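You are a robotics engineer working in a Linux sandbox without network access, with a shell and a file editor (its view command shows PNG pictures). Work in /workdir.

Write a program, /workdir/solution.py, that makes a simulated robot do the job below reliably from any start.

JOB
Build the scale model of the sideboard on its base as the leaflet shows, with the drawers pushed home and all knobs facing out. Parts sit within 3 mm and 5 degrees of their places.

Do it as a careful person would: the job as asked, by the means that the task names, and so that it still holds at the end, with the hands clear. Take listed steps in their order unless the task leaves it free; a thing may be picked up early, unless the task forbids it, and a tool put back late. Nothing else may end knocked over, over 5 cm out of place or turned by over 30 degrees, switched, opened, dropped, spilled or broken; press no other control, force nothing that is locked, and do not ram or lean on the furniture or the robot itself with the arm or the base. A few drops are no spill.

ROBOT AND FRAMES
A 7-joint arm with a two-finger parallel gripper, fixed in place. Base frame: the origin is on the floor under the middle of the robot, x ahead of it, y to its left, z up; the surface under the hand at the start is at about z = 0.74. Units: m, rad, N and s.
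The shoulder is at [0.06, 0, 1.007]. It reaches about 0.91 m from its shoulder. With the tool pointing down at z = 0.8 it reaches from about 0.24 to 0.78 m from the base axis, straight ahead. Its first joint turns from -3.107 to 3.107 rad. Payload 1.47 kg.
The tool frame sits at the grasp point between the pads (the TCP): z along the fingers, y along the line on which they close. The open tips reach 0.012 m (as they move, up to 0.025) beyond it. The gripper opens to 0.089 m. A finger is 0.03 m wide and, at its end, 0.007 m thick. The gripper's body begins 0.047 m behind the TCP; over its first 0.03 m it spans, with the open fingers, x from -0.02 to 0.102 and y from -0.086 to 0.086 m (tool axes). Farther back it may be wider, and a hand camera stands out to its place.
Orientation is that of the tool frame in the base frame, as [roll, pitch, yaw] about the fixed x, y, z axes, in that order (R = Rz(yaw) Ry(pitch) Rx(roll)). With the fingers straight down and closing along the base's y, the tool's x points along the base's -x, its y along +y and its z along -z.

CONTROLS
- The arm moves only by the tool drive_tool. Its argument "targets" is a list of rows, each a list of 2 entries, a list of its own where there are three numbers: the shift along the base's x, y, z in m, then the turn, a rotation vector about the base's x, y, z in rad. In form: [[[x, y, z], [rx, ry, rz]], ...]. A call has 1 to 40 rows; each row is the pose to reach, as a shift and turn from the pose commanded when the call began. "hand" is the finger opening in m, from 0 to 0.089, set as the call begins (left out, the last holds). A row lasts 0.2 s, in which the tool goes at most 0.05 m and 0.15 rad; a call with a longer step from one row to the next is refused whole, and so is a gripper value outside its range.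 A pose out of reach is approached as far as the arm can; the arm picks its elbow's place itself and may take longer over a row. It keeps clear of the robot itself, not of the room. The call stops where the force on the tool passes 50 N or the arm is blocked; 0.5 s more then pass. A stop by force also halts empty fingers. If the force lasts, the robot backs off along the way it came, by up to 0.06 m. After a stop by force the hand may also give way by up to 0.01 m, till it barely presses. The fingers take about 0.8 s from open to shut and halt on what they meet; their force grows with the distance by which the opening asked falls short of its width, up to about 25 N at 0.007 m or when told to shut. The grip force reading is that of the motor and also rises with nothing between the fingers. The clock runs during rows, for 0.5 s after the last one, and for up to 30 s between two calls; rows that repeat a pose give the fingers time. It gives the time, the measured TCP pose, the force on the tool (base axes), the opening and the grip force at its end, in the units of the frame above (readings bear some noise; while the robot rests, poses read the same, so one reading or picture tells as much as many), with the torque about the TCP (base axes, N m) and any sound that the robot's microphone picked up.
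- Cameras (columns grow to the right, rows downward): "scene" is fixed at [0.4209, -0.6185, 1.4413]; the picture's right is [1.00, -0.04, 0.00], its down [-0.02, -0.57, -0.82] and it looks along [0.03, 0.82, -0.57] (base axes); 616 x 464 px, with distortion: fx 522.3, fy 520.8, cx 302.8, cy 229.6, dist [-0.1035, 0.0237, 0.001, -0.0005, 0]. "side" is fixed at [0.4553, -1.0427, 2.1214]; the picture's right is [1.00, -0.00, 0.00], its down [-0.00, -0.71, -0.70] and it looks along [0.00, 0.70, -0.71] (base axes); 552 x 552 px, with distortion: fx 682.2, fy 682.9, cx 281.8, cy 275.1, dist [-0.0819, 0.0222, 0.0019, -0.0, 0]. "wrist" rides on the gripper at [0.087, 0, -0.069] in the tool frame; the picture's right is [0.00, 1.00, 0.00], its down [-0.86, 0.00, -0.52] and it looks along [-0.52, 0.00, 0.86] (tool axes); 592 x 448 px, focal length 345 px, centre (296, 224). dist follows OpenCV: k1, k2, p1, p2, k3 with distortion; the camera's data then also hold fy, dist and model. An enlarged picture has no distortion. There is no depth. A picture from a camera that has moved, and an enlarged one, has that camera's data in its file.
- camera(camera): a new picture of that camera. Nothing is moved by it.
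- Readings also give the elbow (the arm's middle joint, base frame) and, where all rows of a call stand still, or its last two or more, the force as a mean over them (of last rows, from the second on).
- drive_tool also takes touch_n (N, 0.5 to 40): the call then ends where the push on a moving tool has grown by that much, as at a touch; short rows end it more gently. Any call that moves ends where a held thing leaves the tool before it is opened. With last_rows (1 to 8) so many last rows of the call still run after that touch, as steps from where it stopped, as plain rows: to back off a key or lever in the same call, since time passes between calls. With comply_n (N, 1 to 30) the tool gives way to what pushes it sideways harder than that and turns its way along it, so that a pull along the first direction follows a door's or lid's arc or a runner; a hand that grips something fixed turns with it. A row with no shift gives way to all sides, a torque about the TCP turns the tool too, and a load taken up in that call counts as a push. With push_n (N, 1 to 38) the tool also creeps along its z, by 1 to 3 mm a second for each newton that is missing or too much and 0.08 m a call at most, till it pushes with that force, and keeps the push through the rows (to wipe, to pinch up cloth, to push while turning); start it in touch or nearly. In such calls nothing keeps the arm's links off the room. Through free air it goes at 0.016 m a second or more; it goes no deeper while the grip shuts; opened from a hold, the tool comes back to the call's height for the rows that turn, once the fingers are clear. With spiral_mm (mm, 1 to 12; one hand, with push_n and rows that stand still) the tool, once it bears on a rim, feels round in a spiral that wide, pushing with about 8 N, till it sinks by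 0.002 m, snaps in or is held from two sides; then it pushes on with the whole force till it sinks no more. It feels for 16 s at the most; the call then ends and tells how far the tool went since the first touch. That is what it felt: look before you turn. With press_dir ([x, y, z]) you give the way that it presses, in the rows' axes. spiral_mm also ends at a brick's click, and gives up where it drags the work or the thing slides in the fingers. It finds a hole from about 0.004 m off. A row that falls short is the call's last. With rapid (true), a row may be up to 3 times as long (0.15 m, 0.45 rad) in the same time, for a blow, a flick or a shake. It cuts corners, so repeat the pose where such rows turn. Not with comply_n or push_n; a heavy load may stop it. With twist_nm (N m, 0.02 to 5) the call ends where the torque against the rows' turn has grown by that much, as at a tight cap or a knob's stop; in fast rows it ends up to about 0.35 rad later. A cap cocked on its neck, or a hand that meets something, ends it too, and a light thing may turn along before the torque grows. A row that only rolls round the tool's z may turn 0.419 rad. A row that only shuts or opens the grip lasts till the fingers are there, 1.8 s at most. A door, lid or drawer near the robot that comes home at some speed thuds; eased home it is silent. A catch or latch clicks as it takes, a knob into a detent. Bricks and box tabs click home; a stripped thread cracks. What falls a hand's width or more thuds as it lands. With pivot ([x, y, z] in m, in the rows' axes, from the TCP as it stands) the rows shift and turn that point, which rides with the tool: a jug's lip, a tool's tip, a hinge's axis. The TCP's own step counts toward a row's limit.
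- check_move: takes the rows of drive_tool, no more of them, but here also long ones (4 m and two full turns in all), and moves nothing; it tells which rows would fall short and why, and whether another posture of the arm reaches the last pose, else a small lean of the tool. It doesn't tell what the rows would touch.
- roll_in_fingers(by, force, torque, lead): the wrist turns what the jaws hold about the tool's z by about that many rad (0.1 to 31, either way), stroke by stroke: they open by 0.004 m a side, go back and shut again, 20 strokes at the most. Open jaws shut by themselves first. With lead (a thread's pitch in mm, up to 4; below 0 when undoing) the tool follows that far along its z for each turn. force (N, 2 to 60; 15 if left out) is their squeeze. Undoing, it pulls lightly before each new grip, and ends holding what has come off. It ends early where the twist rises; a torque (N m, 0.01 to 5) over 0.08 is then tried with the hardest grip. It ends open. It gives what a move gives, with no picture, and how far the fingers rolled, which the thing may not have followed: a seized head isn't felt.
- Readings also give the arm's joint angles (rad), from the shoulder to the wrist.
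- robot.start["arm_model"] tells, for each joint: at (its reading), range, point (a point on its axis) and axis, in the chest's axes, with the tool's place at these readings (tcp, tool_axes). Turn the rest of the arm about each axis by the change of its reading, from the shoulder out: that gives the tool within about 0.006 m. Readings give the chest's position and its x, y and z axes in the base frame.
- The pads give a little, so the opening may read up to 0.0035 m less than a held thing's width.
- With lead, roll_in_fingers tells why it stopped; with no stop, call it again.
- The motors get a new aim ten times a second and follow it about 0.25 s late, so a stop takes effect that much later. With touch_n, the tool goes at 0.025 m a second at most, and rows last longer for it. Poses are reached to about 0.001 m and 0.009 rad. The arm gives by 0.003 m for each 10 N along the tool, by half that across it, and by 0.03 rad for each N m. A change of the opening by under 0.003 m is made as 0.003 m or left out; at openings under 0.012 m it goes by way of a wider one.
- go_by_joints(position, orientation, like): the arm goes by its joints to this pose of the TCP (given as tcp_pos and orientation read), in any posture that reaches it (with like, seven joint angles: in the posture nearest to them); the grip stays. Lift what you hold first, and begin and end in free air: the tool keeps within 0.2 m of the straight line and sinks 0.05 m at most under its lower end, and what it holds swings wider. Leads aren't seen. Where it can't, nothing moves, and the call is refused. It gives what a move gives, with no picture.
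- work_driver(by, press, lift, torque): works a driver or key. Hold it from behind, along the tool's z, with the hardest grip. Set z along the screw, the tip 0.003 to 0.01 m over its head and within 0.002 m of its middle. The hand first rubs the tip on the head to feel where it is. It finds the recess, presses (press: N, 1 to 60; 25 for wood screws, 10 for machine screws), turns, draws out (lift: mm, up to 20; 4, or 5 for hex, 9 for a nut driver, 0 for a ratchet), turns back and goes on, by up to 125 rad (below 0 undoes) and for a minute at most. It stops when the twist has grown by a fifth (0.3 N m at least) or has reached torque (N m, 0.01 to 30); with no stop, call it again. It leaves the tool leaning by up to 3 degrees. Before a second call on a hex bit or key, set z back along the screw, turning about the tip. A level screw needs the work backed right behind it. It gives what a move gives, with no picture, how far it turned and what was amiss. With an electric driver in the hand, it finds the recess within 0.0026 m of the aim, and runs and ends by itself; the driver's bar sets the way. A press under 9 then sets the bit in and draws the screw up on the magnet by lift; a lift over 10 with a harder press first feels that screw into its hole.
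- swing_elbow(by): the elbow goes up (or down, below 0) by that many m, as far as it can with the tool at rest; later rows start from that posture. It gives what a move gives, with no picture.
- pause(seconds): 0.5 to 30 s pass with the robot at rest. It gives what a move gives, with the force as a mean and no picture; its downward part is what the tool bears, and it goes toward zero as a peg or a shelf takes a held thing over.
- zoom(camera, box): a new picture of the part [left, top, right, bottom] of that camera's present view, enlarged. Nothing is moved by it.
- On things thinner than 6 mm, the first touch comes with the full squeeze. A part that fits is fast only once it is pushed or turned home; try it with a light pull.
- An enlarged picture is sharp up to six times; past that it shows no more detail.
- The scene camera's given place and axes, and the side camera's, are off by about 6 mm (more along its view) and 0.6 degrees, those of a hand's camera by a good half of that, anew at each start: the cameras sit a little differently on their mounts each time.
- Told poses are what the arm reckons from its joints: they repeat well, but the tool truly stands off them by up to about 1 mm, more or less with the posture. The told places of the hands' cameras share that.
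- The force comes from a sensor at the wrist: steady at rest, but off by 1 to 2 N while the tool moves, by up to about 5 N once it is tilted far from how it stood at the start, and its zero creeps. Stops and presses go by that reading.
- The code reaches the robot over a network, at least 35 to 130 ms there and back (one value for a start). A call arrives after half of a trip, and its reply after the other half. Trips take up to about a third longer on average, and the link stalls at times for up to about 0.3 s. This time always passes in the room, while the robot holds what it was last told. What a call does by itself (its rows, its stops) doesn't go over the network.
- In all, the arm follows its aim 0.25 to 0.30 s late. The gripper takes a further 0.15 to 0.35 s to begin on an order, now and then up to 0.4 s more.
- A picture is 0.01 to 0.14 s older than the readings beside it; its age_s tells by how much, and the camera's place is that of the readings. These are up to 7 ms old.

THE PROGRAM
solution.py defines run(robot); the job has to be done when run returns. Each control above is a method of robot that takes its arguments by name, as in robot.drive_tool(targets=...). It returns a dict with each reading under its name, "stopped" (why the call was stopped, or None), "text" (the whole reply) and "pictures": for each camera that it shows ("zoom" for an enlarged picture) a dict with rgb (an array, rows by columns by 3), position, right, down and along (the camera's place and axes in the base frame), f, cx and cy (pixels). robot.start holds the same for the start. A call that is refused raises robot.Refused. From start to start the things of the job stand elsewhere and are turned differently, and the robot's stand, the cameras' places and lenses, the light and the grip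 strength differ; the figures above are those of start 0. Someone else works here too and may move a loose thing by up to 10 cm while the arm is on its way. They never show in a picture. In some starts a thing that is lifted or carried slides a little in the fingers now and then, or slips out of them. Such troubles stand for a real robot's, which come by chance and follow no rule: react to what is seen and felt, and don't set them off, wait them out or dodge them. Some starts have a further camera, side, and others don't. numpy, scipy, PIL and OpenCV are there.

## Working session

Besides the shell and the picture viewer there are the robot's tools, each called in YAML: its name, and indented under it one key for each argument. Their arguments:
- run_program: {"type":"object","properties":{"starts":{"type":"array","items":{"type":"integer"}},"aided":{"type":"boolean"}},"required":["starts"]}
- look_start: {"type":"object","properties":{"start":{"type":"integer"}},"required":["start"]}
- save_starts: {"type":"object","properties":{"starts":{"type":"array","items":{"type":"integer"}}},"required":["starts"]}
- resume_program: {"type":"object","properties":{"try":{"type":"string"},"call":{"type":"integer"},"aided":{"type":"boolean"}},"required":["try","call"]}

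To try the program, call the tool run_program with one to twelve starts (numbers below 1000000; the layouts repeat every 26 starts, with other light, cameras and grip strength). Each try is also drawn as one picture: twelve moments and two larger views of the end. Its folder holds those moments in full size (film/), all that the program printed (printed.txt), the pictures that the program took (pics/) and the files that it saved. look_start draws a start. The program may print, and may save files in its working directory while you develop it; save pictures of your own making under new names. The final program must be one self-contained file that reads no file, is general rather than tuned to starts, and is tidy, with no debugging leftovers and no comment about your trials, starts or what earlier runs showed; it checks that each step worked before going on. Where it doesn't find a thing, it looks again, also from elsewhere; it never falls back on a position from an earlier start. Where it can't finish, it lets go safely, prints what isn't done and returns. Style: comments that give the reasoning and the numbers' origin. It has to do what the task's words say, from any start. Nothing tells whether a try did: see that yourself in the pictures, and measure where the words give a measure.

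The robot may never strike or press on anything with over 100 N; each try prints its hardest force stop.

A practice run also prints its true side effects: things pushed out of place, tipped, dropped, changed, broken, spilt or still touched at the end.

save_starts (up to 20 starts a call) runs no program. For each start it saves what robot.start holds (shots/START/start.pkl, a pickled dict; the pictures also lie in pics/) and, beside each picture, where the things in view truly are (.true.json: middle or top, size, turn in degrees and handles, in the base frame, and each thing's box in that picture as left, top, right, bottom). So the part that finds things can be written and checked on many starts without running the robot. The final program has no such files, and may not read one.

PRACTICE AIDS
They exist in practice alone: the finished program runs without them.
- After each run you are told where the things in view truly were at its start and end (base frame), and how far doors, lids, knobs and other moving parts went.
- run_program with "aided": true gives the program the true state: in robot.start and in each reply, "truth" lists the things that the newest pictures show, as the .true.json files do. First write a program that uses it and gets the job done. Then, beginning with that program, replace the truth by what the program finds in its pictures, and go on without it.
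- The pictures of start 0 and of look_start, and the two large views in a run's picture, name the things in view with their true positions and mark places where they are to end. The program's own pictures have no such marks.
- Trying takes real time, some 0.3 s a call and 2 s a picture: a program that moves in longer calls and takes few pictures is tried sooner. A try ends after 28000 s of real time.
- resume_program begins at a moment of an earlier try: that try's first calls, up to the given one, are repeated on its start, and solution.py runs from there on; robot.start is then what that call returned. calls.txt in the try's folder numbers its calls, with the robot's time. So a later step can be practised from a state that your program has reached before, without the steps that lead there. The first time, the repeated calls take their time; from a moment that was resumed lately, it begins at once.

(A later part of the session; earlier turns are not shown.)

```bash
cd /workdir; ls; wc -l src/*.py
```

```text
build.sh
dev
log.txt
mont.py
pics
runs
shots
solution.py
src
start0
v
   261 src/a_geom.py
   384 src/b_vision.py
   286 src/c_arm.py
   236 src/d_kit.py
   357 src/e_bench.py
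   681 src/f_job.py
  2205 total
```

```bash
cd /workdir; cat src/f_job.py
```

```text
# ---------------------------------------------------------------------------- planning

def way_out(tool):
    """The steepest way up that runs along the pads."""
    way = Z - tool[2, 1] * tool[:3, 1]
    return way / np.linalg.norm(way)


class Move:
    """A part, the grasp on it, and the pose in which it is to be let go at a place."""

    def __init__(self, part, grasp, place, goal, cost, raising=None):
        self.part, self.grasp, self.place, self.goal, self.cost, self.raising = part, grasp, place, goal, cost, raising
        self.tool, self.opening, self.depth = grasp.tool, grasp.opening, grasp.depth
        if raising:
            self.tool, self.opening = inverse(part.frame) @ raising.start, Raising.OPENING


class Raising:
    """The tool's path as it swings a lying board up about the edge opposite to a grasp's.

    It ends with the open fingers round the edge; shutting them brings the board to the pose in frame.
    Where there is room under the edge, the lower pad lifts it. On the bench there is only the edge's
    end face to bear on: the leading fingertip pushes the board against a stop, slide mm away, lifts it
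    by friction till it is nearly upright, and lets it fall back onto the other pad.
    """

    OPENING = 25.0

    def __init__(self, frame, grasp, lean, slide=None):
        up, normal = frame[:3, :3] @ grasp.up, frame[:3, 1] * np.sign(frame[2, 1])
        axis, slope = np.cross(up, normal), np.degrees(np.arctan2(up[2], normal[2]))
        edge, length, half = apply(frame, grasp.point) - 2 * normal, grasp.lever, self.OPENING / 2
        # The stop is loose. It is pushed along by 3 mm, which covers the error of its place.
        self.flat = slide is not None
        push = -(slide + 3) * np.cross(Z, axis) / np.linalg.norm(axis[:2]) if self.flat else 0 * Z
        foot = edge - length * up + push

        def tool(angle, radius, tilt, across, depth):
            """The pose that has this point of the fingers at this angle and radius from the foot."""
            beside = shifted(frame @ grasp.tool, (grasp.depth - depth) * up - (across + 2) * normal)
            contact = foot + radius * spin(axis, angle - slope)[:3, :3] @ up
            return shifted(turned(beside, edge, axis, 90 - tilt - slope), contact - edge)

        if self.flat:
            # The radius shrinks to keep up the pressure; leaning 45 degrees puts the other tip 7 mm inside it.
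            keys = [(slope, length, -3, half + 7, 0), (80, length - 2, 10, half + 7, 0), (80, length - 1, 45, half + 7, 0),
                    (75, length + 2, 45, half, 0)]
        else:
            last = 90 - lean - np.degrees((half - 2) / (length - grasp.depth / 2))
            keys = [(slope, length, lean, -half, 10), (max(slope, last), length, lean, -half, 10)]
        self.frame = turned(shifted(frame, push), foot, axis, 90 - lean - slope)
        self.end = self.frame @ grasp.tool
        self.start = shifted(tool(*keys[0]), (4 if self.flat else 12) * up * (1, 1, 0) - push)
        self.keys, self.tool = np.array(keys, float), tool

    def path(self, step):
        """From beside the edge to the end, in steps of about so many mm or degrees."""
        path = [self.start] + line(self.start, self.tool(*self.keys[0]), 2 * step)
        for first, second in itertools.pairwise(self.keys):
            count = int(np.abs(second - first).max() / step) + 2
            path += [self.tool(*key) for key in np.linspace(first, second, count)]
        return path + line(path[-1], self.end, step)


class Drag:
    """A part, the tool's pose on it as the fingertips bear on it, and the pose that it is dragged to."""

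    opening, depth, raising = 0.0, 5.0, None

    def __init__(self, part, tool, end):
        self.part, self.tool, self.end = part, inverse(part.frame) @ tool, end


def toppled(part):
    """The part's pose once nothing props it up: on the bench, on the face that is lowest now."""
    # A door that lies on its knob stays as it is.
    if part.solids().span(Z)[0] < TABLE + 1 and part.solids().span(Z)[1] < TABLE + 16 and part.kind is DOOR:
        return part.frame
    ups = np.r_[part.frame[:3, :3].T, -part.frame[:3, :3].T]
    up = ups[np.argmax(ups[:, 2] / np.tile(part.kind.size, 2))]
    turn = pose(turn=Rotation.align_vectors([Z], [up])[0].as_rotvec()) @ pose(turn=turn_of(part.frame))
    return pose(part.frame[:3, 3] * (1, 1, 0)) @ resting(part.kind.body, turn)


@contextlib.contextmanager
def supposing(part, frame):
    """Lets the planner see the part at another pose for a while."""
    kept, part.frame = part.frame, frame
    try:
        yield
    finally:
        part.frame = kept


class Planner:
    """Works out, without moving, how the hand can bring a part to its place."""

    def __init__(self, joints, bench):
        self.joints, self.bench, self.tried = joints, bench, []

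    def doubt(self, tool):
        """A cost for coming back to where the hand has been for this part: that did not bring it home."""
        return sum(np.exp(-(distance(tool, other) / 15) ** 2 - (angle_between(tool, other) / 20) ** 2) for other in self.tried)

    def crowding(self, tool, openings, obstacles, way=-Z, stroke=0.0):
        """0 if the hand is free to come to this pose along the way and to leave it upwards; it grows as room gets short."""
        # Leaning by more than about 65 degrees, the wrist would come down to the bench.
        if tool[2, 2] > -0.4 or min(map(self.joints.spare_reach, (tool, shifted(tool, -way * (stroke + 20))))) < 2:
            return np.inf
        body, least = sum((fingers(opening) for opening in openings), HAND_BODY), 5.0
        for shift in (0 * Z, 10 * way_out(tool), 25 * way_out(tool), -way * stroke / 2):
            least = body.at(shifted(tool, shift)).gap(obstacles, least)
            if least < 0.6:
                return np.inf
        return 0.3 * max(0.0, 3 - least) if self.joints.forearm(tool).gap(obstacles, 10.0) > 5 else np.inf

    def effort(self, tool, *surroundings):
        crowding = self.crowding(tool, *surroundings)
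        return crowding if crowding == np.inf else crowding + self.joints.strain(tool)

    def effort_at(self, place, tool, grasp, obstacles):
        """The least effort of delivering to the place, and how far short of it the part is let go."""
        for short in place.shorts:
            effort = self.effort(shifted(tool, -short * place.way), (grasp.width, grasp.release), obstacles,
                                 place.way, place.stroke - short)
            if effort < np.inf:
                break
        return effort, short

    def slide_to_stop(self, part, up, lever):
        """How far a board on the bench slides, with the edge that up points to last, till it meets something.

        Also the cost of that as a stop: the lighter it is, the less pressure it gives, and a fixed one will not do.
        """
        back = np.array([*up[:2], 0]) / np.linalg.norm(up[:2])
        side, middle = np.cross(back, Z), np.r_[part.frame[:2, 3], TABLE + 2.5]
        steps, offsets = np.arange(-3.0, 200.0), np.ptp(part.solids().span(side)) * np.linspace(-0.49, 0.49, 25)
        probes = (middle - (lever / 2 + steps)[:, None, None] * back + offsets[:, None] * side).reshape(-1, 3)
        slide, cost = np.inf, np.inf
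        for thing in self.bench.things(part):
            hit = thing.solids().gap(part.solids(), 200.0) < 200 and thing.solids().contain(probes)
            if np.any(hit) and steps[hit.argmax() // len(offsets)] < slide:
                slide = steps[hit.argmax() // len(offsets)]
                cost = 0 if thing in self.bench.holders else {PLANK: 1, DRAWER: 3}.get(getattr(thing, "kind", None), np.inf)
        return max(0.0, slide), cost + slide / 60

    def raising(self, part, grasp, obstacles, slide_to_stop):
        """The least effort of raising a board into the grasp, and the way to do it."""
        up, best = part.frame[:3, :3] @ grasp.up, (np.inf, None)
        # The edge may be up to 7 degrees below the board's foot, and the foot 15 degrees off level.
        if not grasp.lever or not -0.12 < up[2] < 0.75 or abs(up[0] * part.frame[1, 1] - up[1] * part.frame[0, 1]) > 0.26:
            return best
        # A finger's tip needs 12 mm under the edge. Leaning less than 45 degrees, it would push the board away.
        ways = [(2.0, lean) for lean in (55, 45) if apply(part.frame, grasp.point)[2] > TABLE + 14]
        if part.solids().span(Z)[1] < TABLE + 18 and part.solids().span(Z)[0] < TABLE + 2:
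            slide, cost = slide_to_stop(part, tuple(up), grasp.lever)
            ways += [(2.0 + cost, 25, slide)] * bool(cost < np.inf)
        for cost, *way in ways:
            way = Raising(part.frame, grasp, *way)
            effort = 0.0 if part.kind.body.solids.at(way.frame).gap(obstacles) > -9 else np.inf
            for tool in itertools.chain((way.start, way.end), way.path(20.0)):
                if cost + effort < best[0]:
                    # A tip that slides on the bench is checked 2 mm above it.
                    effort = max(effort, self.crowding(shifted(tool, 2.0 * way.flat * Z), (Raising.OPENING,), obstacles))
            if cost + effort < best[0]:
                effort += max(map(self.joints.strain, (way.start, way.tool(*way.keys[-1]), way.end))) + self.doubt(way.start)
                best = min(best, (cost + effort, way), key=lambda option: option[0])
        return best

    def direct(self, parts, places, limit=np.inf):
        """The easiest move of one of the parts to one of the places, or None."""
        best = None
        for part in parts if places else ():
            obstacles, slides = self.bench.obstacles(part), functools.cache(self.slide_to_stop)
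            for grasp in itertools.takewhile(lambda grasp: grasp.cost < limit, part.kind.grasps):
                tool = part.frame @ grasp.tool
                taking, raising = self.effort(tool, (grasp.width, grasp.opening), obstacles), None
                if taking == np.inf:
                    taking, raising = self.raising(part, grasp, obstacles, slides)
                else:
                    taking += self.doubt(tool)
                for place, turn in itertools.product(places if taking < limit else (), part.kind.alike):
                    cost = grasp.cost + taking + place.cost
                    if cost < limit:
                        cost += self.effort_at(place, place.frame @ turn @ grasp.closed, grasp, obstacles)[0]
                    if cost < limit:
                        best, limit = Move(part, grasp, place, place.frame @ turn, cost, raising), cost
        return best

    def cost_from(self, part, frame, places, limit):
        """What it would cost to move the part on to one of the places if it lay at this pose."""
        with supposing(part, frame):
            move = self.direct([part], places, limit)
        return move.cost if move else np.inf

    def spots(self, part):
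        """Places where a part can be set down, in groups, the handiest first."""
        kind, groups = part.kind, []
        others = [other.frame for other in self.bench.parts if other is not part]
        for holder in self.bench.holders:
            spots = [holder.frame @ spot @ inverse(resting(holder.kind.kinds[0].shape)) for spot in holder.kind.spots]
            free = [spot for spot in spots if all(np.linalg.norm((spot - other)[:2, 3]) > 12 for other in others)]
            for rests in ([UPRIGHT] * (kind in holder.kind.kinds), holder.kind.sideways.get(kind, [])):
                groups.append([Place(kind, spot @ spin(Z, turn) @ resting(kind.shape, rest), -Z, 18, holder=holder)
                               for spot, turn, rest in itertools.product(free, (0, 180), rests)])
        # A plank only finds room along the bench.
        patch, turns = ((390, 70), [0]) if kind is PLANK else ([0.8 * np.linalg.norm(kind.size) + 15] * 2, range(0, 360, 45))
        bare = list(itertools.islice(self.bench.bare_spots(patch, part), 8))
        groups += [[Place(kind, spot @ spin(Z, turn) @ resting(kind.shape, rest), -Z, 8, (0, 5), bare=True)
                    for spot, turn in itertools.product(bare, turns)] for rest in kind.rests]
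        return sorted(filter(None, groups), key=lambda spots: spots[0].frame[2, 2] < 0.9)

    def stages(self, part, place):
        """Those of the spots from which the part can get on to the place, by way of the handier ones if need be."""
        goals = [place]
        for spots in self.spots(part):
            for spot in spots:
                spot.cost = 1 + self.cost_from(part, spot.frame, goals, 3.0 if spot.frame[2, 2] > 0.9 else 20.0)
            stages = [spot for spot in spots if spot.cost < np.inf]
            goals += stages
            yield stages

    def way_down(self, part, grasp, held, place):
        """The stage at which a part that is held so is best set down, and its pose there; or None."""
        obstacles = self.bench.obstacles(part)
        for stages in self.stages(part, place):
            options = [(stage, stage.frame @ turn) for stage in stages for turn in part.kind.alike]
            costs = [stage.cost + self.effort_at(stage, goal @ inverse(held), grasp, obstacles)[0] for stage, goal in options]
            if min(costs, default=np.inf) < np.inf:
                return options[np.argmin(costs)]
        return None

    def drag_to(self, part, shift):
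        """The straight drag by this shift, or None if something is in the way."""
        others, end = solids_of(self.bench.things(part)), shifted(part.frame, shift)
        room = min(part.solids().gap(others) - 1.0, 4.0)
        free = part.shape.solids.at(shifted(toppled(part), shift)).gap(others) > 0 and self.bench.inside(end[:3, 3]) > 25
        if free and all(part.shape.solids.at(frame).gap(others, 5.0) > room for frame in line(part.frame, end, 10.0)):
            tool = self.press_on(part, part.frame[:3, 3], -Z, [pose(share * shift) for share in (0.25, 0.5, 0.75, 1)])
            return None if tool is None else Drag(part, tool, end)
        return None

    def drag(self, parts, places):
        """The best drag of one of the parts to where it can go straight to one of the places, or None."""
        ways, best, limit = [(self.bench.base.frame @ spin(Z, angle))[:3, 0] for angle in range(-90, 270, 45)], None, 20.0
        for length, part, way in itertools.product((30, 45, 65, 90, 120, 160), parts, ways):
            cost = length / 25
            drag = cost < limit and self.drag_to(part, length * way)
            if drag:
                # It must also do if the part lags 10 mm behind the fingers.
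                cost += self.cost_from(part, shifted(toppled(part), (length - 10) * way), places, limit - cost)
                best, limit = (drag, cost) if cost < limit else (best, limit)
        return best

    def press_on(self, part, point, way, changes):
        """The easiest pose in which the shut fingertips, coming along the way towards the point, meet
        the part, and from which the hand is free to make the changes of pose; or None."""
< truncated lines 259-397 >
...ing, 50.0) / 1000)
        for rolls in (None, (135, -135), (-135, 135)):
            if rolls:
                self.bench.move_to_view(place.frame[:3, 3], 260, rolls=(*rolls, 90, -90, 0), slants=(31, 15))
            views += self.look_round(part, place, place.frame)[0]
            fit = locate(views, part.shape, place.frame, leeway(*(2 + 11 * along), 0, 1.2, 0), leeway(*(1 + along), 1, 1, 1),
                         self.bench.obstacles(part), place.frame)
            print(f"  seated: {apply(inverse(place.frame), fit.frame[:3, 3]).round(1)} {angle_between(fit.frame, place.frame):.1f} {fit.score:.2f}/{fit.shown:.0f} proud {place.proud(fit.frame, part.shape.points).max():.1f}")  # DEV
            if fit.score > 0.7 and fit.shown > 45 and not part.strayed:
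                break
        other = self.other_way(views, part, fit)[1]
        if other:
            part.frame = other.frame
            raise Trouble(f"the {part.kind.name} is the wrong way round")
        if fit.score < 0.6 or not place.holds(fit.frame):
            raise Trouble(f"the {part.kind.name} is not in its place")
        part.frame = fit.frame

    # ------------------------------------------------------------------------ handling

    def raise_board(self, part, raising):
        """Swings a lying board up between the open fingers."""
        arm, start = self.arm, raising.start
        stopped = arm.go(shifted(start, 12 * Z))
        # The tip has to pass within 1 mm of the bench, so it feels for that first.
        beyond = 2.5 * raising.flat
        height = arm.feel(shifted(start, -beyond * Z), 3.0) - beyond
        if stopped or height > 2.0:
            raise Trouble(f"the fingers met something on their way to the {part.kind.name}")
        if arm.follow([shifted(tool, (height + 0.4) * raising.flat * Z) for tool in raising.path(3.0)] + [raising.end]):
            raise Trouble(f"the {part.kind.name} cannot be raised")
        part.frame = raising.frame

    def pick(self, part, grasp, place):
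        """Takes the part and lifts it free; from inside the place, it is drawn out the way it went in."""
        arm = self.arm
        tool = part.frame @ grasp.tool
        there = distance(arm.aim, tool) < 1
        stopped = not there and arm.go(shifted(tool, (grasp.depth + 5) * way_out(tool)))
        floor = fingers(grasp.width + 5).at(shifted(tool, -2.5 * Z)).gap(self.bench.obstacles()) < 0
        if floor and grasp.depth < 6 and not stopped:
            # The tips ride over a thin edge's chamfer unless they are pressed down beside it; 2.5 mm gives 8 N.
            arm.grip(grasp.width + 5)
            arm.feel(shifted(tool, -4 * Z), 3.0)
            arm.go(shifted(arm.aim, -2.5 * Z))
        elif stopped or not there and arm.feel(tool) > 1.0:
            raise Trouble(f"the fingers met something on their way to the {part.kind.name}")
        # 12 mm under the width gives the full squeeze, and keeps the tips off the bench if they miss.
        arm.grip(grasp.width - 12 if grasp.width > 24 else 0.0)
        self.part, self.grasp, self.held = part, grasp, inverse(grasp.closed)
        if not self.holding():
            raise Trouble(f"the fingers did not close on the {part.kind.name}")
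        if place.contains(part.frame):
            stuck = arm.feel(shifted(tool, -(place.stroke + 5) * place.way), 8.0)
        else:
            holder = self.bench.holder_of(part)
            self.origin = Place(part.kind, part.frame, -Z, 18, holder=holder, bare=not holder)
            stuck = arm.go(shifted(tool, 20 * Z), 10.0)
        if stuck:
            self.release(arm.at @ self.held)
            raise Trouble(f"the {part.kind.name} did not come free")
        arm.aim = arm.at

    def drag(self, part, tool, end):
        """Slides the part over the bench under the fingertips, whose rubber grips better than the bench."""
        arm = self.arm
        arm.go(shifted(tool, 6 * Z))
        arm.feel(shifted(tool, -3 * Z), 4.0)
        held = inverse(part.frame) @ arm.aim
        arm.rub([shifted(frame, (part.frame - frame)[2, 3] * Z) @ held for frame in line(part.frame, end, 5.0)], 6.0)
        part.frame = end
        part.frame = toppled(part)
        arm.go(shifted(arm.aim, 25 * Z))

    def slide_in(self, tool, place, beyond):
        """Feels along the place's way to the tool pose, giving way to chamfers; gives whether it got there."""
        arm, way, unloaded = self.arm, place.way, self.arm.force
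        for _ in range(4):
            left = arm.feel(shifted(tool, beyond * way)) - beyond
            print(f"  left {left:.1f} short")  # DEV
            if left < place.slack:
                return True
            # Pressed 2 mm further, about 5 N, a chamfer pushes towards the opening.
            stop = arm.aim
            arm.follow([shifted(stop, 2.0 * way)] * 2)
            push = arm.force - unloaded
            aside = push - (push @ way) * way
            print(f"  left {left:.1f} push {(push @ tool[:3, :3]).round(1)}")  # DEV
            if np.linalg.norm(aside) < 0.8 and -push @ way > 1.5:
                break
            nudge = 0.5 * aside / max(np.linalg.norm(aside), 0.8)
            tool = shifted(tool, nudge)
            arm.go(shifted(stop, nudge - way))
        return False

    def put(self, place, goal):
        """Brings the held part along the place's way, by touch, and lets it go."""
        arm, part, obstacles = self.arm, self.part, self.bench.obstacles(self.part)

        def tool_at(shift, back):
            return shifted(shift @ goal @ inverse(self.held), place.lift - back * place.way)

        def let_go_at():
            effort, short = self.planner.effort_at(place, goal @ inverse(self.held), self.grasp, obstacles)
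            if effort == np.inf:
                raise Trouble(f"the {part.kind.name} has slid too far in the fingers")
            return short

        let_go_at()
        arm.travel(tool_at(np.eye(4), place.stroke + 25), obstacles, part.shape.solids.at(self.held))
        shift, short = self.look_in_hand(place), let_go_at()
        # The clearances are 0.4 mm a side, so tries 0.7 mm apart cannot pass over the opening.
        across = [0.7 * axis for axis in goal[:3, :3].T if abs(axis @ place.way) < 0.5]
        offsets = np.dot(sorted(itertools.product(range(-3, 4), repeat=2), key=np.linalg.norm), across)
        for tries in (5, 13, 37):
            for _ in range(3):
                if arm.go(tool_at(shift, place.stroke + 4)):
                    raise Trouble(f"the {part.kind.name} touched something")
                shift, short = self.look_in_hand(place), let_go_at()
                if distance(tool_at(shift, place.stroke + 4), arm.aim) < 2.0:
                    break
            for offset in offsets[:tries]:
                arm.go(shifted(tool_at(shift, place.stroke + 3), offset))
                # The walls are loose, and would tip if a drawer were pushed far beyond home.
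                beyond = 0.0 if short else 2.0 if place.lift.any() else 3.5
                if self.slide_in(shifted(tool_at(shift, short), offset), place, beyond):
                    self.release(goal if place.cost else shifted(goal, -short * place.way))
                    return
        raise Trouble(f"the {part.kind.name} does not go in")

    def release(self, frame):
        arm = self.arm
        arm.grip(self.grasp.release)
        self.part.frame, self.part = frame, None
        arm.go(shifted(arm.aim, (self.grasp.depth + 6) * way_out(arm.aim)), 15.0)

    def carry_out(self, step, place):
        """Does a step on the way to the place."""
        part = step.part
        tool, planner = part.frame @ step.tool, self.planner
        # The way of raising is worked out anew, for the pose that has just been measured.
        raising = step.raising and planner.raising(part, step.grasp, self.bench.obstacles(part), planner.slide_to_stop)[1]
        planner.tried.append(tool)
        if isinstance(step, Drag):
            self.drag(part, tool, step.end)
            return
        if step.raising:
            if not raising:
                return
            self.raise_board(part, raising)
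        self.pick(part, step.grasp, place)
        self.put(step.place, step.goal)

    def push_home(self, part, place):
        """Pushes the part where it stands proudest, with shut fingertips; gives whether it felt home."""
        arm, kind = self.arm, part.kind
        # A drawer is pushed by its knob, and the others on top: in the middle, or at an end that is up.
        points = [(0, -46, -3)] if kind is DRAWER else [kind.size * (x, 0, 0.5) for x in (0, -0.35, 0.35)]
        proud = place.proud(part.frame, points)
        point = points[proud.argmax() if np.ptp(proud) > 2 else 0]
        back = -(proud.max() + 6) * place.way
        with supposing(part, place.frame):
            home = self.planner.press_on(part, apply(place.frame, point), place.way, [pose(back / 2), pose(back)])
        if home is None:
            raise Trouble(f"the fingers cannot get at the {kind.name}")
        arm.travel(shifted(home, back), self.bench.obstacles(), opening=0.0)
        unloaded = arm.force
        left = arm.feel(shifted(home, 2 * place.way), 4.0) - 2
        touched = left > -2 or (unloaded - arm.force) @ place.way > 1.5
        print(f"  pushed {left:.1f} {touched}")  # DEV
        if left > 1.5 and kind is PLANK:
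            # It rests on the tenons. Turns 1 mm apart cannot pass over their 1.2 mm chamfers.
            arm.rub([shifted(arm.aim, spin(Z, 360 * radius)[:3, 0] * radius) for radius in np.linspace(0.5, 3.5, 36)], 5.0)
            left = (home - arm.at)[:3, 3] @ place.way
            print(f"  rubbed {left:.1f}")  # DEV
        arm.go(shifted(home, back), 15.0)
        return touched and left < 1.5

    def seat(self, part, place):
        """Sees that a part at its place is home, and pushes it if it is not."""
        def proud():
            return place.proud(part.frame, part.shape.points).max()

        for _ in range(3):
            felt_home = proud() > 1.0 and self.push_home(part, place)
            self.look_at_seat(part, place)
            # The pictures tell the depth to about 1.5 mm; a touch is surer.
            if proud() < (4.0 if felt_home else 2.2):
                part.frame, part.seated = place.frame, True
                return
        raise Trouble(f"the {part.kind.name} does not go home")

    def set_down(self, place):
        """Gets the held part out of the hand; gives whether it now stands at a known spot."""
        arm, part = self.arm, self.part
        stuck = place.contains(arm.at @ self.held) and arm.feel(shifted(arm.aim, -place.way * place.stroke), 8.0) > 5
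        if not stuck:
            # From another spot the next try is not the same as the one that failed.
            stage = self.planner.way_down(part, self.grasp, self.held, place)
            for spot, goal in filter(None, (stage, (self.origin, self.origin.frame))):
                with contextlib.suppress(Trouble):
                    if self.holding():
                        self.put(spot, goal)
                        return True
            # It goes in nowhere, so it is lowered onto whatever is at the spot that it came from.
            with contextlib.suppress(Trouble):
                if self.holding():
                    arm.travel(shifted(self.origin.frame @ self.grasp.tool, 50 * Z), self.bench.obstacles(part),
                               part.shape.solids.at(self.held))
            if self.holding():
                arm.feel(shifted(arm.aim, (TABLE - 3 - part.shape.solids.at(arm.aim @ self.held).span(Z)[0]) * Z))
        if self.holding():
            self.release(arm.at @ self.held)
        return False

    def recover(self, part, place):
        """Frees the hand and finds out where the part is now."""
        arm = self.arm
        if self.holding() and self.set_down(place):
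            return
        spot = (arm.at @ self.held if self.part else part.frame)[:3, 3]
        self.part = None
        arm.go(arm.joints.within_reach(shifted(arm.aim, 40 * way_out(arm.aim))), 15.0)
        self.bench.find_again(part, spot)

    def fill(self, place):
        """Brings a part home to the place, and begins anew from wherever a mishap leaves it."""
        parts = [part for part in self.bench.parts if part.kind is place.kind and not part.seated]
        part, moved, tried_seating, troubles = parts[0], False, False, []
        stuck = f"no {place.kind.name} can be taken so that it goes in its place"
        for _ in range(20):
            try:
                inside = place.holds(part.frame)
                tried_seating = inside and not tried_seating
                if tried_seating:
                    self.seat(part, place)
                    self.planner.tried.clear()
                    return
                # After a mishap the same part comes first: it may lean on one of its fellows.
                step = (inside or moved) and self.planner.next_step([part], place)
                step = step or not inside and self.planner.next_step(parts, place)
                if not step:
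                    raise Trouble(stuck)
                part, moved = step.part, True
                if self.come_over(step):
                    self.carry_out(step, place)
            except Trouble as trouble:
                print(f"Trying again: {trouble}.")
                troubles.append(str(trouble))
                self.recover(part, place)
                if troubles.count(stuck) > 1 or troubles.count(troubles[-1]) > 4:
                    raise
        raise Trouble(f"the {place.kind.name} could not be brought home")

    def build(self, steps):
        """Fills the places step by step, and strikes each from its list when it is done."""
        for places in steps:
            # The order within a step is free, and taking the other parts may free one that has fallen among them.
            for last_turn in (False, True):
                for place in list(places):
                    try:
                        self.fill(place.at(self.bench.base.frame))
                        places.remove(place)
                    except Trouble:
                        if last_turn:
                            raise


def run(robot):
    arm = Arm(robot)
    bench = Bench(arm)
    builder, steps = Builder(arm, bench), [list(places) for places in STEPS]
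    try:
        arm.unfold()
        bench.survey()
        builder.build(steps)
    except (Trouble, robot.Refused) as trouble:
        print(f"Stopped: {trouble}. Not in place: {', '.join(place.kind.name for places in steps for place in places)}.")
        with contextlib.suppress(Trouble, robot.Refused):
            if builder.holding():
                builder.set_down(builder.origin)
    else:
        print("The sideboard is built.")
    with contextlib.suppress(Trouble, robot.Refused):
        arm.rise(TABLE + 300)
```

```bash
cd /workdir; sed -n 255,400p src/f_job.py
```

```text
    def press_on(self, part, point, way, changes):
        """The easiest pose in which the shut fingertips, coming along the way towards the point, meet
        the part, and from which the hand is free to make the changes of pose; or None."""
        obstacles, best, limit = self.bench.obstacles(part).grown(1.5), None, np.inf
        for lean, turn, axis in itertools.product((0, -15, 15, -30, 30, -45, 45), (0, 90, 180, 270, 45, 135, 225, 315), (X, Y)):
            cost = abs(lean) / 20 + (axis is Y) + turn % 90 / 45
            if cost >= limit:
                continue
            tool = spin(Z, heading(part.frame[:3, 0]) + turn) @ spin(X, 180) @ spin(axis, lean)
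            corners = fingers(0.0).at(tool).corners().reshape(-1, 3)
            tip = corners[corners[:, 2] < corners[:, 2].min() + 0.5].mean(0)
            tool = touching(shifted(tool, point - tip), way, part.solids())
            cost += self.doubt(tool)
            for change in [np.eye(4), *changes]:
                if cost < limit:
                    cost += self.effort(change @ tool, (0.0,), obstacles)
            if cost < limit:
                best, limit = tool, cost
        return best

    def next_step(self, parts, place):
        """A move to the place, or else a move or a drag that leads towards one; None if there is none.

        The hand turns a part by a quarter turn at most, so one that has fallen over may take several moves.
        """
        goals, step = [place], self.direct(parts, [place])
        for stages in self.stages(parts[0], place) if step is None else ():
            goals += stages
            step = self.direct(parts, stages)
            if step:
                break
        return step or self.drag(parts, goals)


# ---------------------------------------------------------------------------- the job

class Builder:
    """Picks parts up and puts them in their places."""

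    def __init__(self, arm, bench):
        self.arm, self.bench, self.planner = arm, bench, Planner(arm.joints, bench)
        # The part in the hand, the grasp on it, its pose in the tool frame and where it came from.
        self.part = self.grasp = self.held = self.origin = None

    def holding(self):
        return self.part is not None and abs(self.arm.opening - self.grasp.width) < 2.0

    # ------------------------------------------------------------------------ seeing

    def look_round(self, part, place, frame):
        """Views of the part, at about this pose, and its place; also the hand's error against the place.

        The arm's own idea of its pose is off by up to 1 mm, differently in each posture, and the
        fixed cameras' by as much. So each view is first shifted to agree with the things round
        the place. The fixed cameras matter: the hand's camera sees a pinched board edge on.
        """
        points = (part.shape.solids.at(frame) + part.shape.solids.at(place.frame)).corners()
        guides = [place.holder] if place.holder else [self.bench.base] + [
            wall for wall in self.bench.parts if wall.seated and wall.kind in (END, DIVIDER)]
        guide = Shape.joined([(thing.shape, inverse(place.frame) @ thing.frame) for thing in guides])
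        blockers = self.bench.obstacles(part, *guides) + part.shape.solids.at(frame)
        views, errors = [self.arm.look(points)] + self.bench.watch(points), []
        for view in views:
            fit = refine([view], guide, place.frame, leeway(1, 1, 0.3, 0.03, 0.03, 0.15), blockers)
            if place.holder and fit.score < 0.8:
                # A holder is loose, and gives way by some mm when a board is raised against it.
                moved = locate([view], guide, place.frame, leeway(10, 10, 0, 0, 0, 4), leeway(2, 2, 0.3, 0.03, 0.03, 1), blockers)
                fit = moved if moved.score > fit.score + 0.1 else fit
            errors.append(place.frame @ inverse(fit.frame) if fit.score > 0.6 else np.eye(4))
            view.told = errors[-1] @ view.told
        views[0].robot = views[0].robot.at(errors[0])
        return views, errors[0]

    def other_way(self, views, part, fit):
        """The turn by which a part that has fallen is another way round than in the fit, and the better fit; or Nones.

        What tells its ways round apart may have been hidden while it lay. Chance gives a wrong way up to 10 more evidence.
        """
        best, lead = (None, None), max(fit.evidence, 20) + 12
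        for turn in part.kind.mistakes() if part.strayed else ():
            other = refine(views, part.shape, fit.frame @ turn, leeway(3, 3, 3, 2, 2, 2), self.bench.obstacles(part),
                           reaches=(5, 2, 1, 0.6))
            if other.evidence > lead and angle_between(part.kind.nearest(turn, UPRIGHT), UPRIGHT) > 1:
                best, lead = (turn, other), other.evidence
        return best

    def look_in_hand(self, place):
        """Measures how the part sits between the pads; gives the shift of the place, as the arm reckons."""
        part = self.part
        if not self.holding():
            raise Trouble(f"the {part.kind.name} has left the fingers")
        views, error = self.look_round(part, place, self.arm.at @ self.held)
        tool, others = error @ self.arm.at, self.bench.obstacles(part)
        pivot = tool @ pose((tip_reach(self.grasp.width) - self.grasp.depth / 2) * Z)
        spread = leeway(1.0, 0.7, 1.0, 0.7, 1.0, 0.7)
        fit = refine(views, part.shape, tool @ self.held, spread, others, pivot)
        # Once flat between the pads, it can only slide along them and turn about their normal.
        flat = inverse(self.grasp.flat)
        for held, span, turn, step in ((self.held, 10, 15, 1.0), (flat, 10, 15, 1.0), (flat, 26, 60, 2.0)):
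            if held is self.held or fit.score < 0.7:
                slid = locate(views, part.shape, tool @ held, leeway(span, 0, span, 0, turn, 0), step * spread,
                              others, pivot, step)
                # A wide search finds a few edges by chance, at a pose in which the others are hidden.
                fit = slid if slid.score > fit.score + 0.03 and (step == 1.0 or slid.evidence > 12) else fit
        turn, other = self.other_way(views, part, fit)
        if other:
            self.held, self.origin.frame = inverse(tool) @ other.frame, self.origin.frame @ turn
            raise Trouble(f"the {part.kind.name} is another way round than it seemed")
        if fit.score < 0.55:
            raise Trouble(f"the {part.kind.name} does not sit in the hand as it should")
        self.held = inverse(tool) @ fit.frame
        return inverse(error)

    def come_over(self, step):
        """Goes over the step's part and measures it from there; gives whether it lies as was planned for."""
        arm, part, before = self.arm, step.part, step.part.frame
        tool = before @ step.tool
        hover = arm.joints.within_reach(shifted(tool, (step.depth + 35) * way_out(tool)))
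        stations = [hover]
        if part.kind is PLANK and abs(before[2, 0]) < 0.5:
            # Its ends are out of sight from the middle.
            stations.insert(0, arm.joints.within_reach(shifted(hover, 150 * hover[:3, 0] * (1, 1, 0) + 70 * Z)))
        views = []
        for station in stations:
            arm.travel(station, self.bench.obstacles(), opening=step.opening)
            views.append(arm.look(part.solids().corners()))
        # One view tells height and tilt less well than they are known, so at first these are held.
        fit = Fit(before)
        for span, turn, slack, grid in ((6, 4, 1, 1.0), (6, 4, 3, 1.0), (20, 15, 2, 2.0)):
            if fit.score < 0.8:
                found = locate(views, part.shape, before, leeway(span, span, 0, 0, 0, turn),
                               leeway(2, 2, 0.4 * slack, 0.5 * slack, 0.5 * slack, 1.5), self.bench.obstacles(part), step=grid)
                fit = found if found.score > fit.score + 0.05 else fit
        if fit.score < 0.7:
            raise Trouble(f"the {part.kind.name} is not where it was")
        part.frame = fit.frame
        return distance(part.frame, before) < 4 and angle_between(part.frame, before) < 3

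    def look_at_seat(self, part, place):
        """Measures a part that has been let go at its place; if the hand hides it, also from the front."""
        arm, views, along = self.arm, [], np.abs(place.way @ place.frame[:3, :3])
        arm.go(arm.joints.within_reach(shifted(arm.aim, 30 * Z)), hand=max(arm.opening, 50.0) / 1000)
        for rolls in (None, (135, -135), (-135, 135)):
            if rolls:
                self.bench.move_to_view(place.frame[:3, 3], 260, rolls=(*rolls, 90, -90, 0), slants=(31, 15))
```

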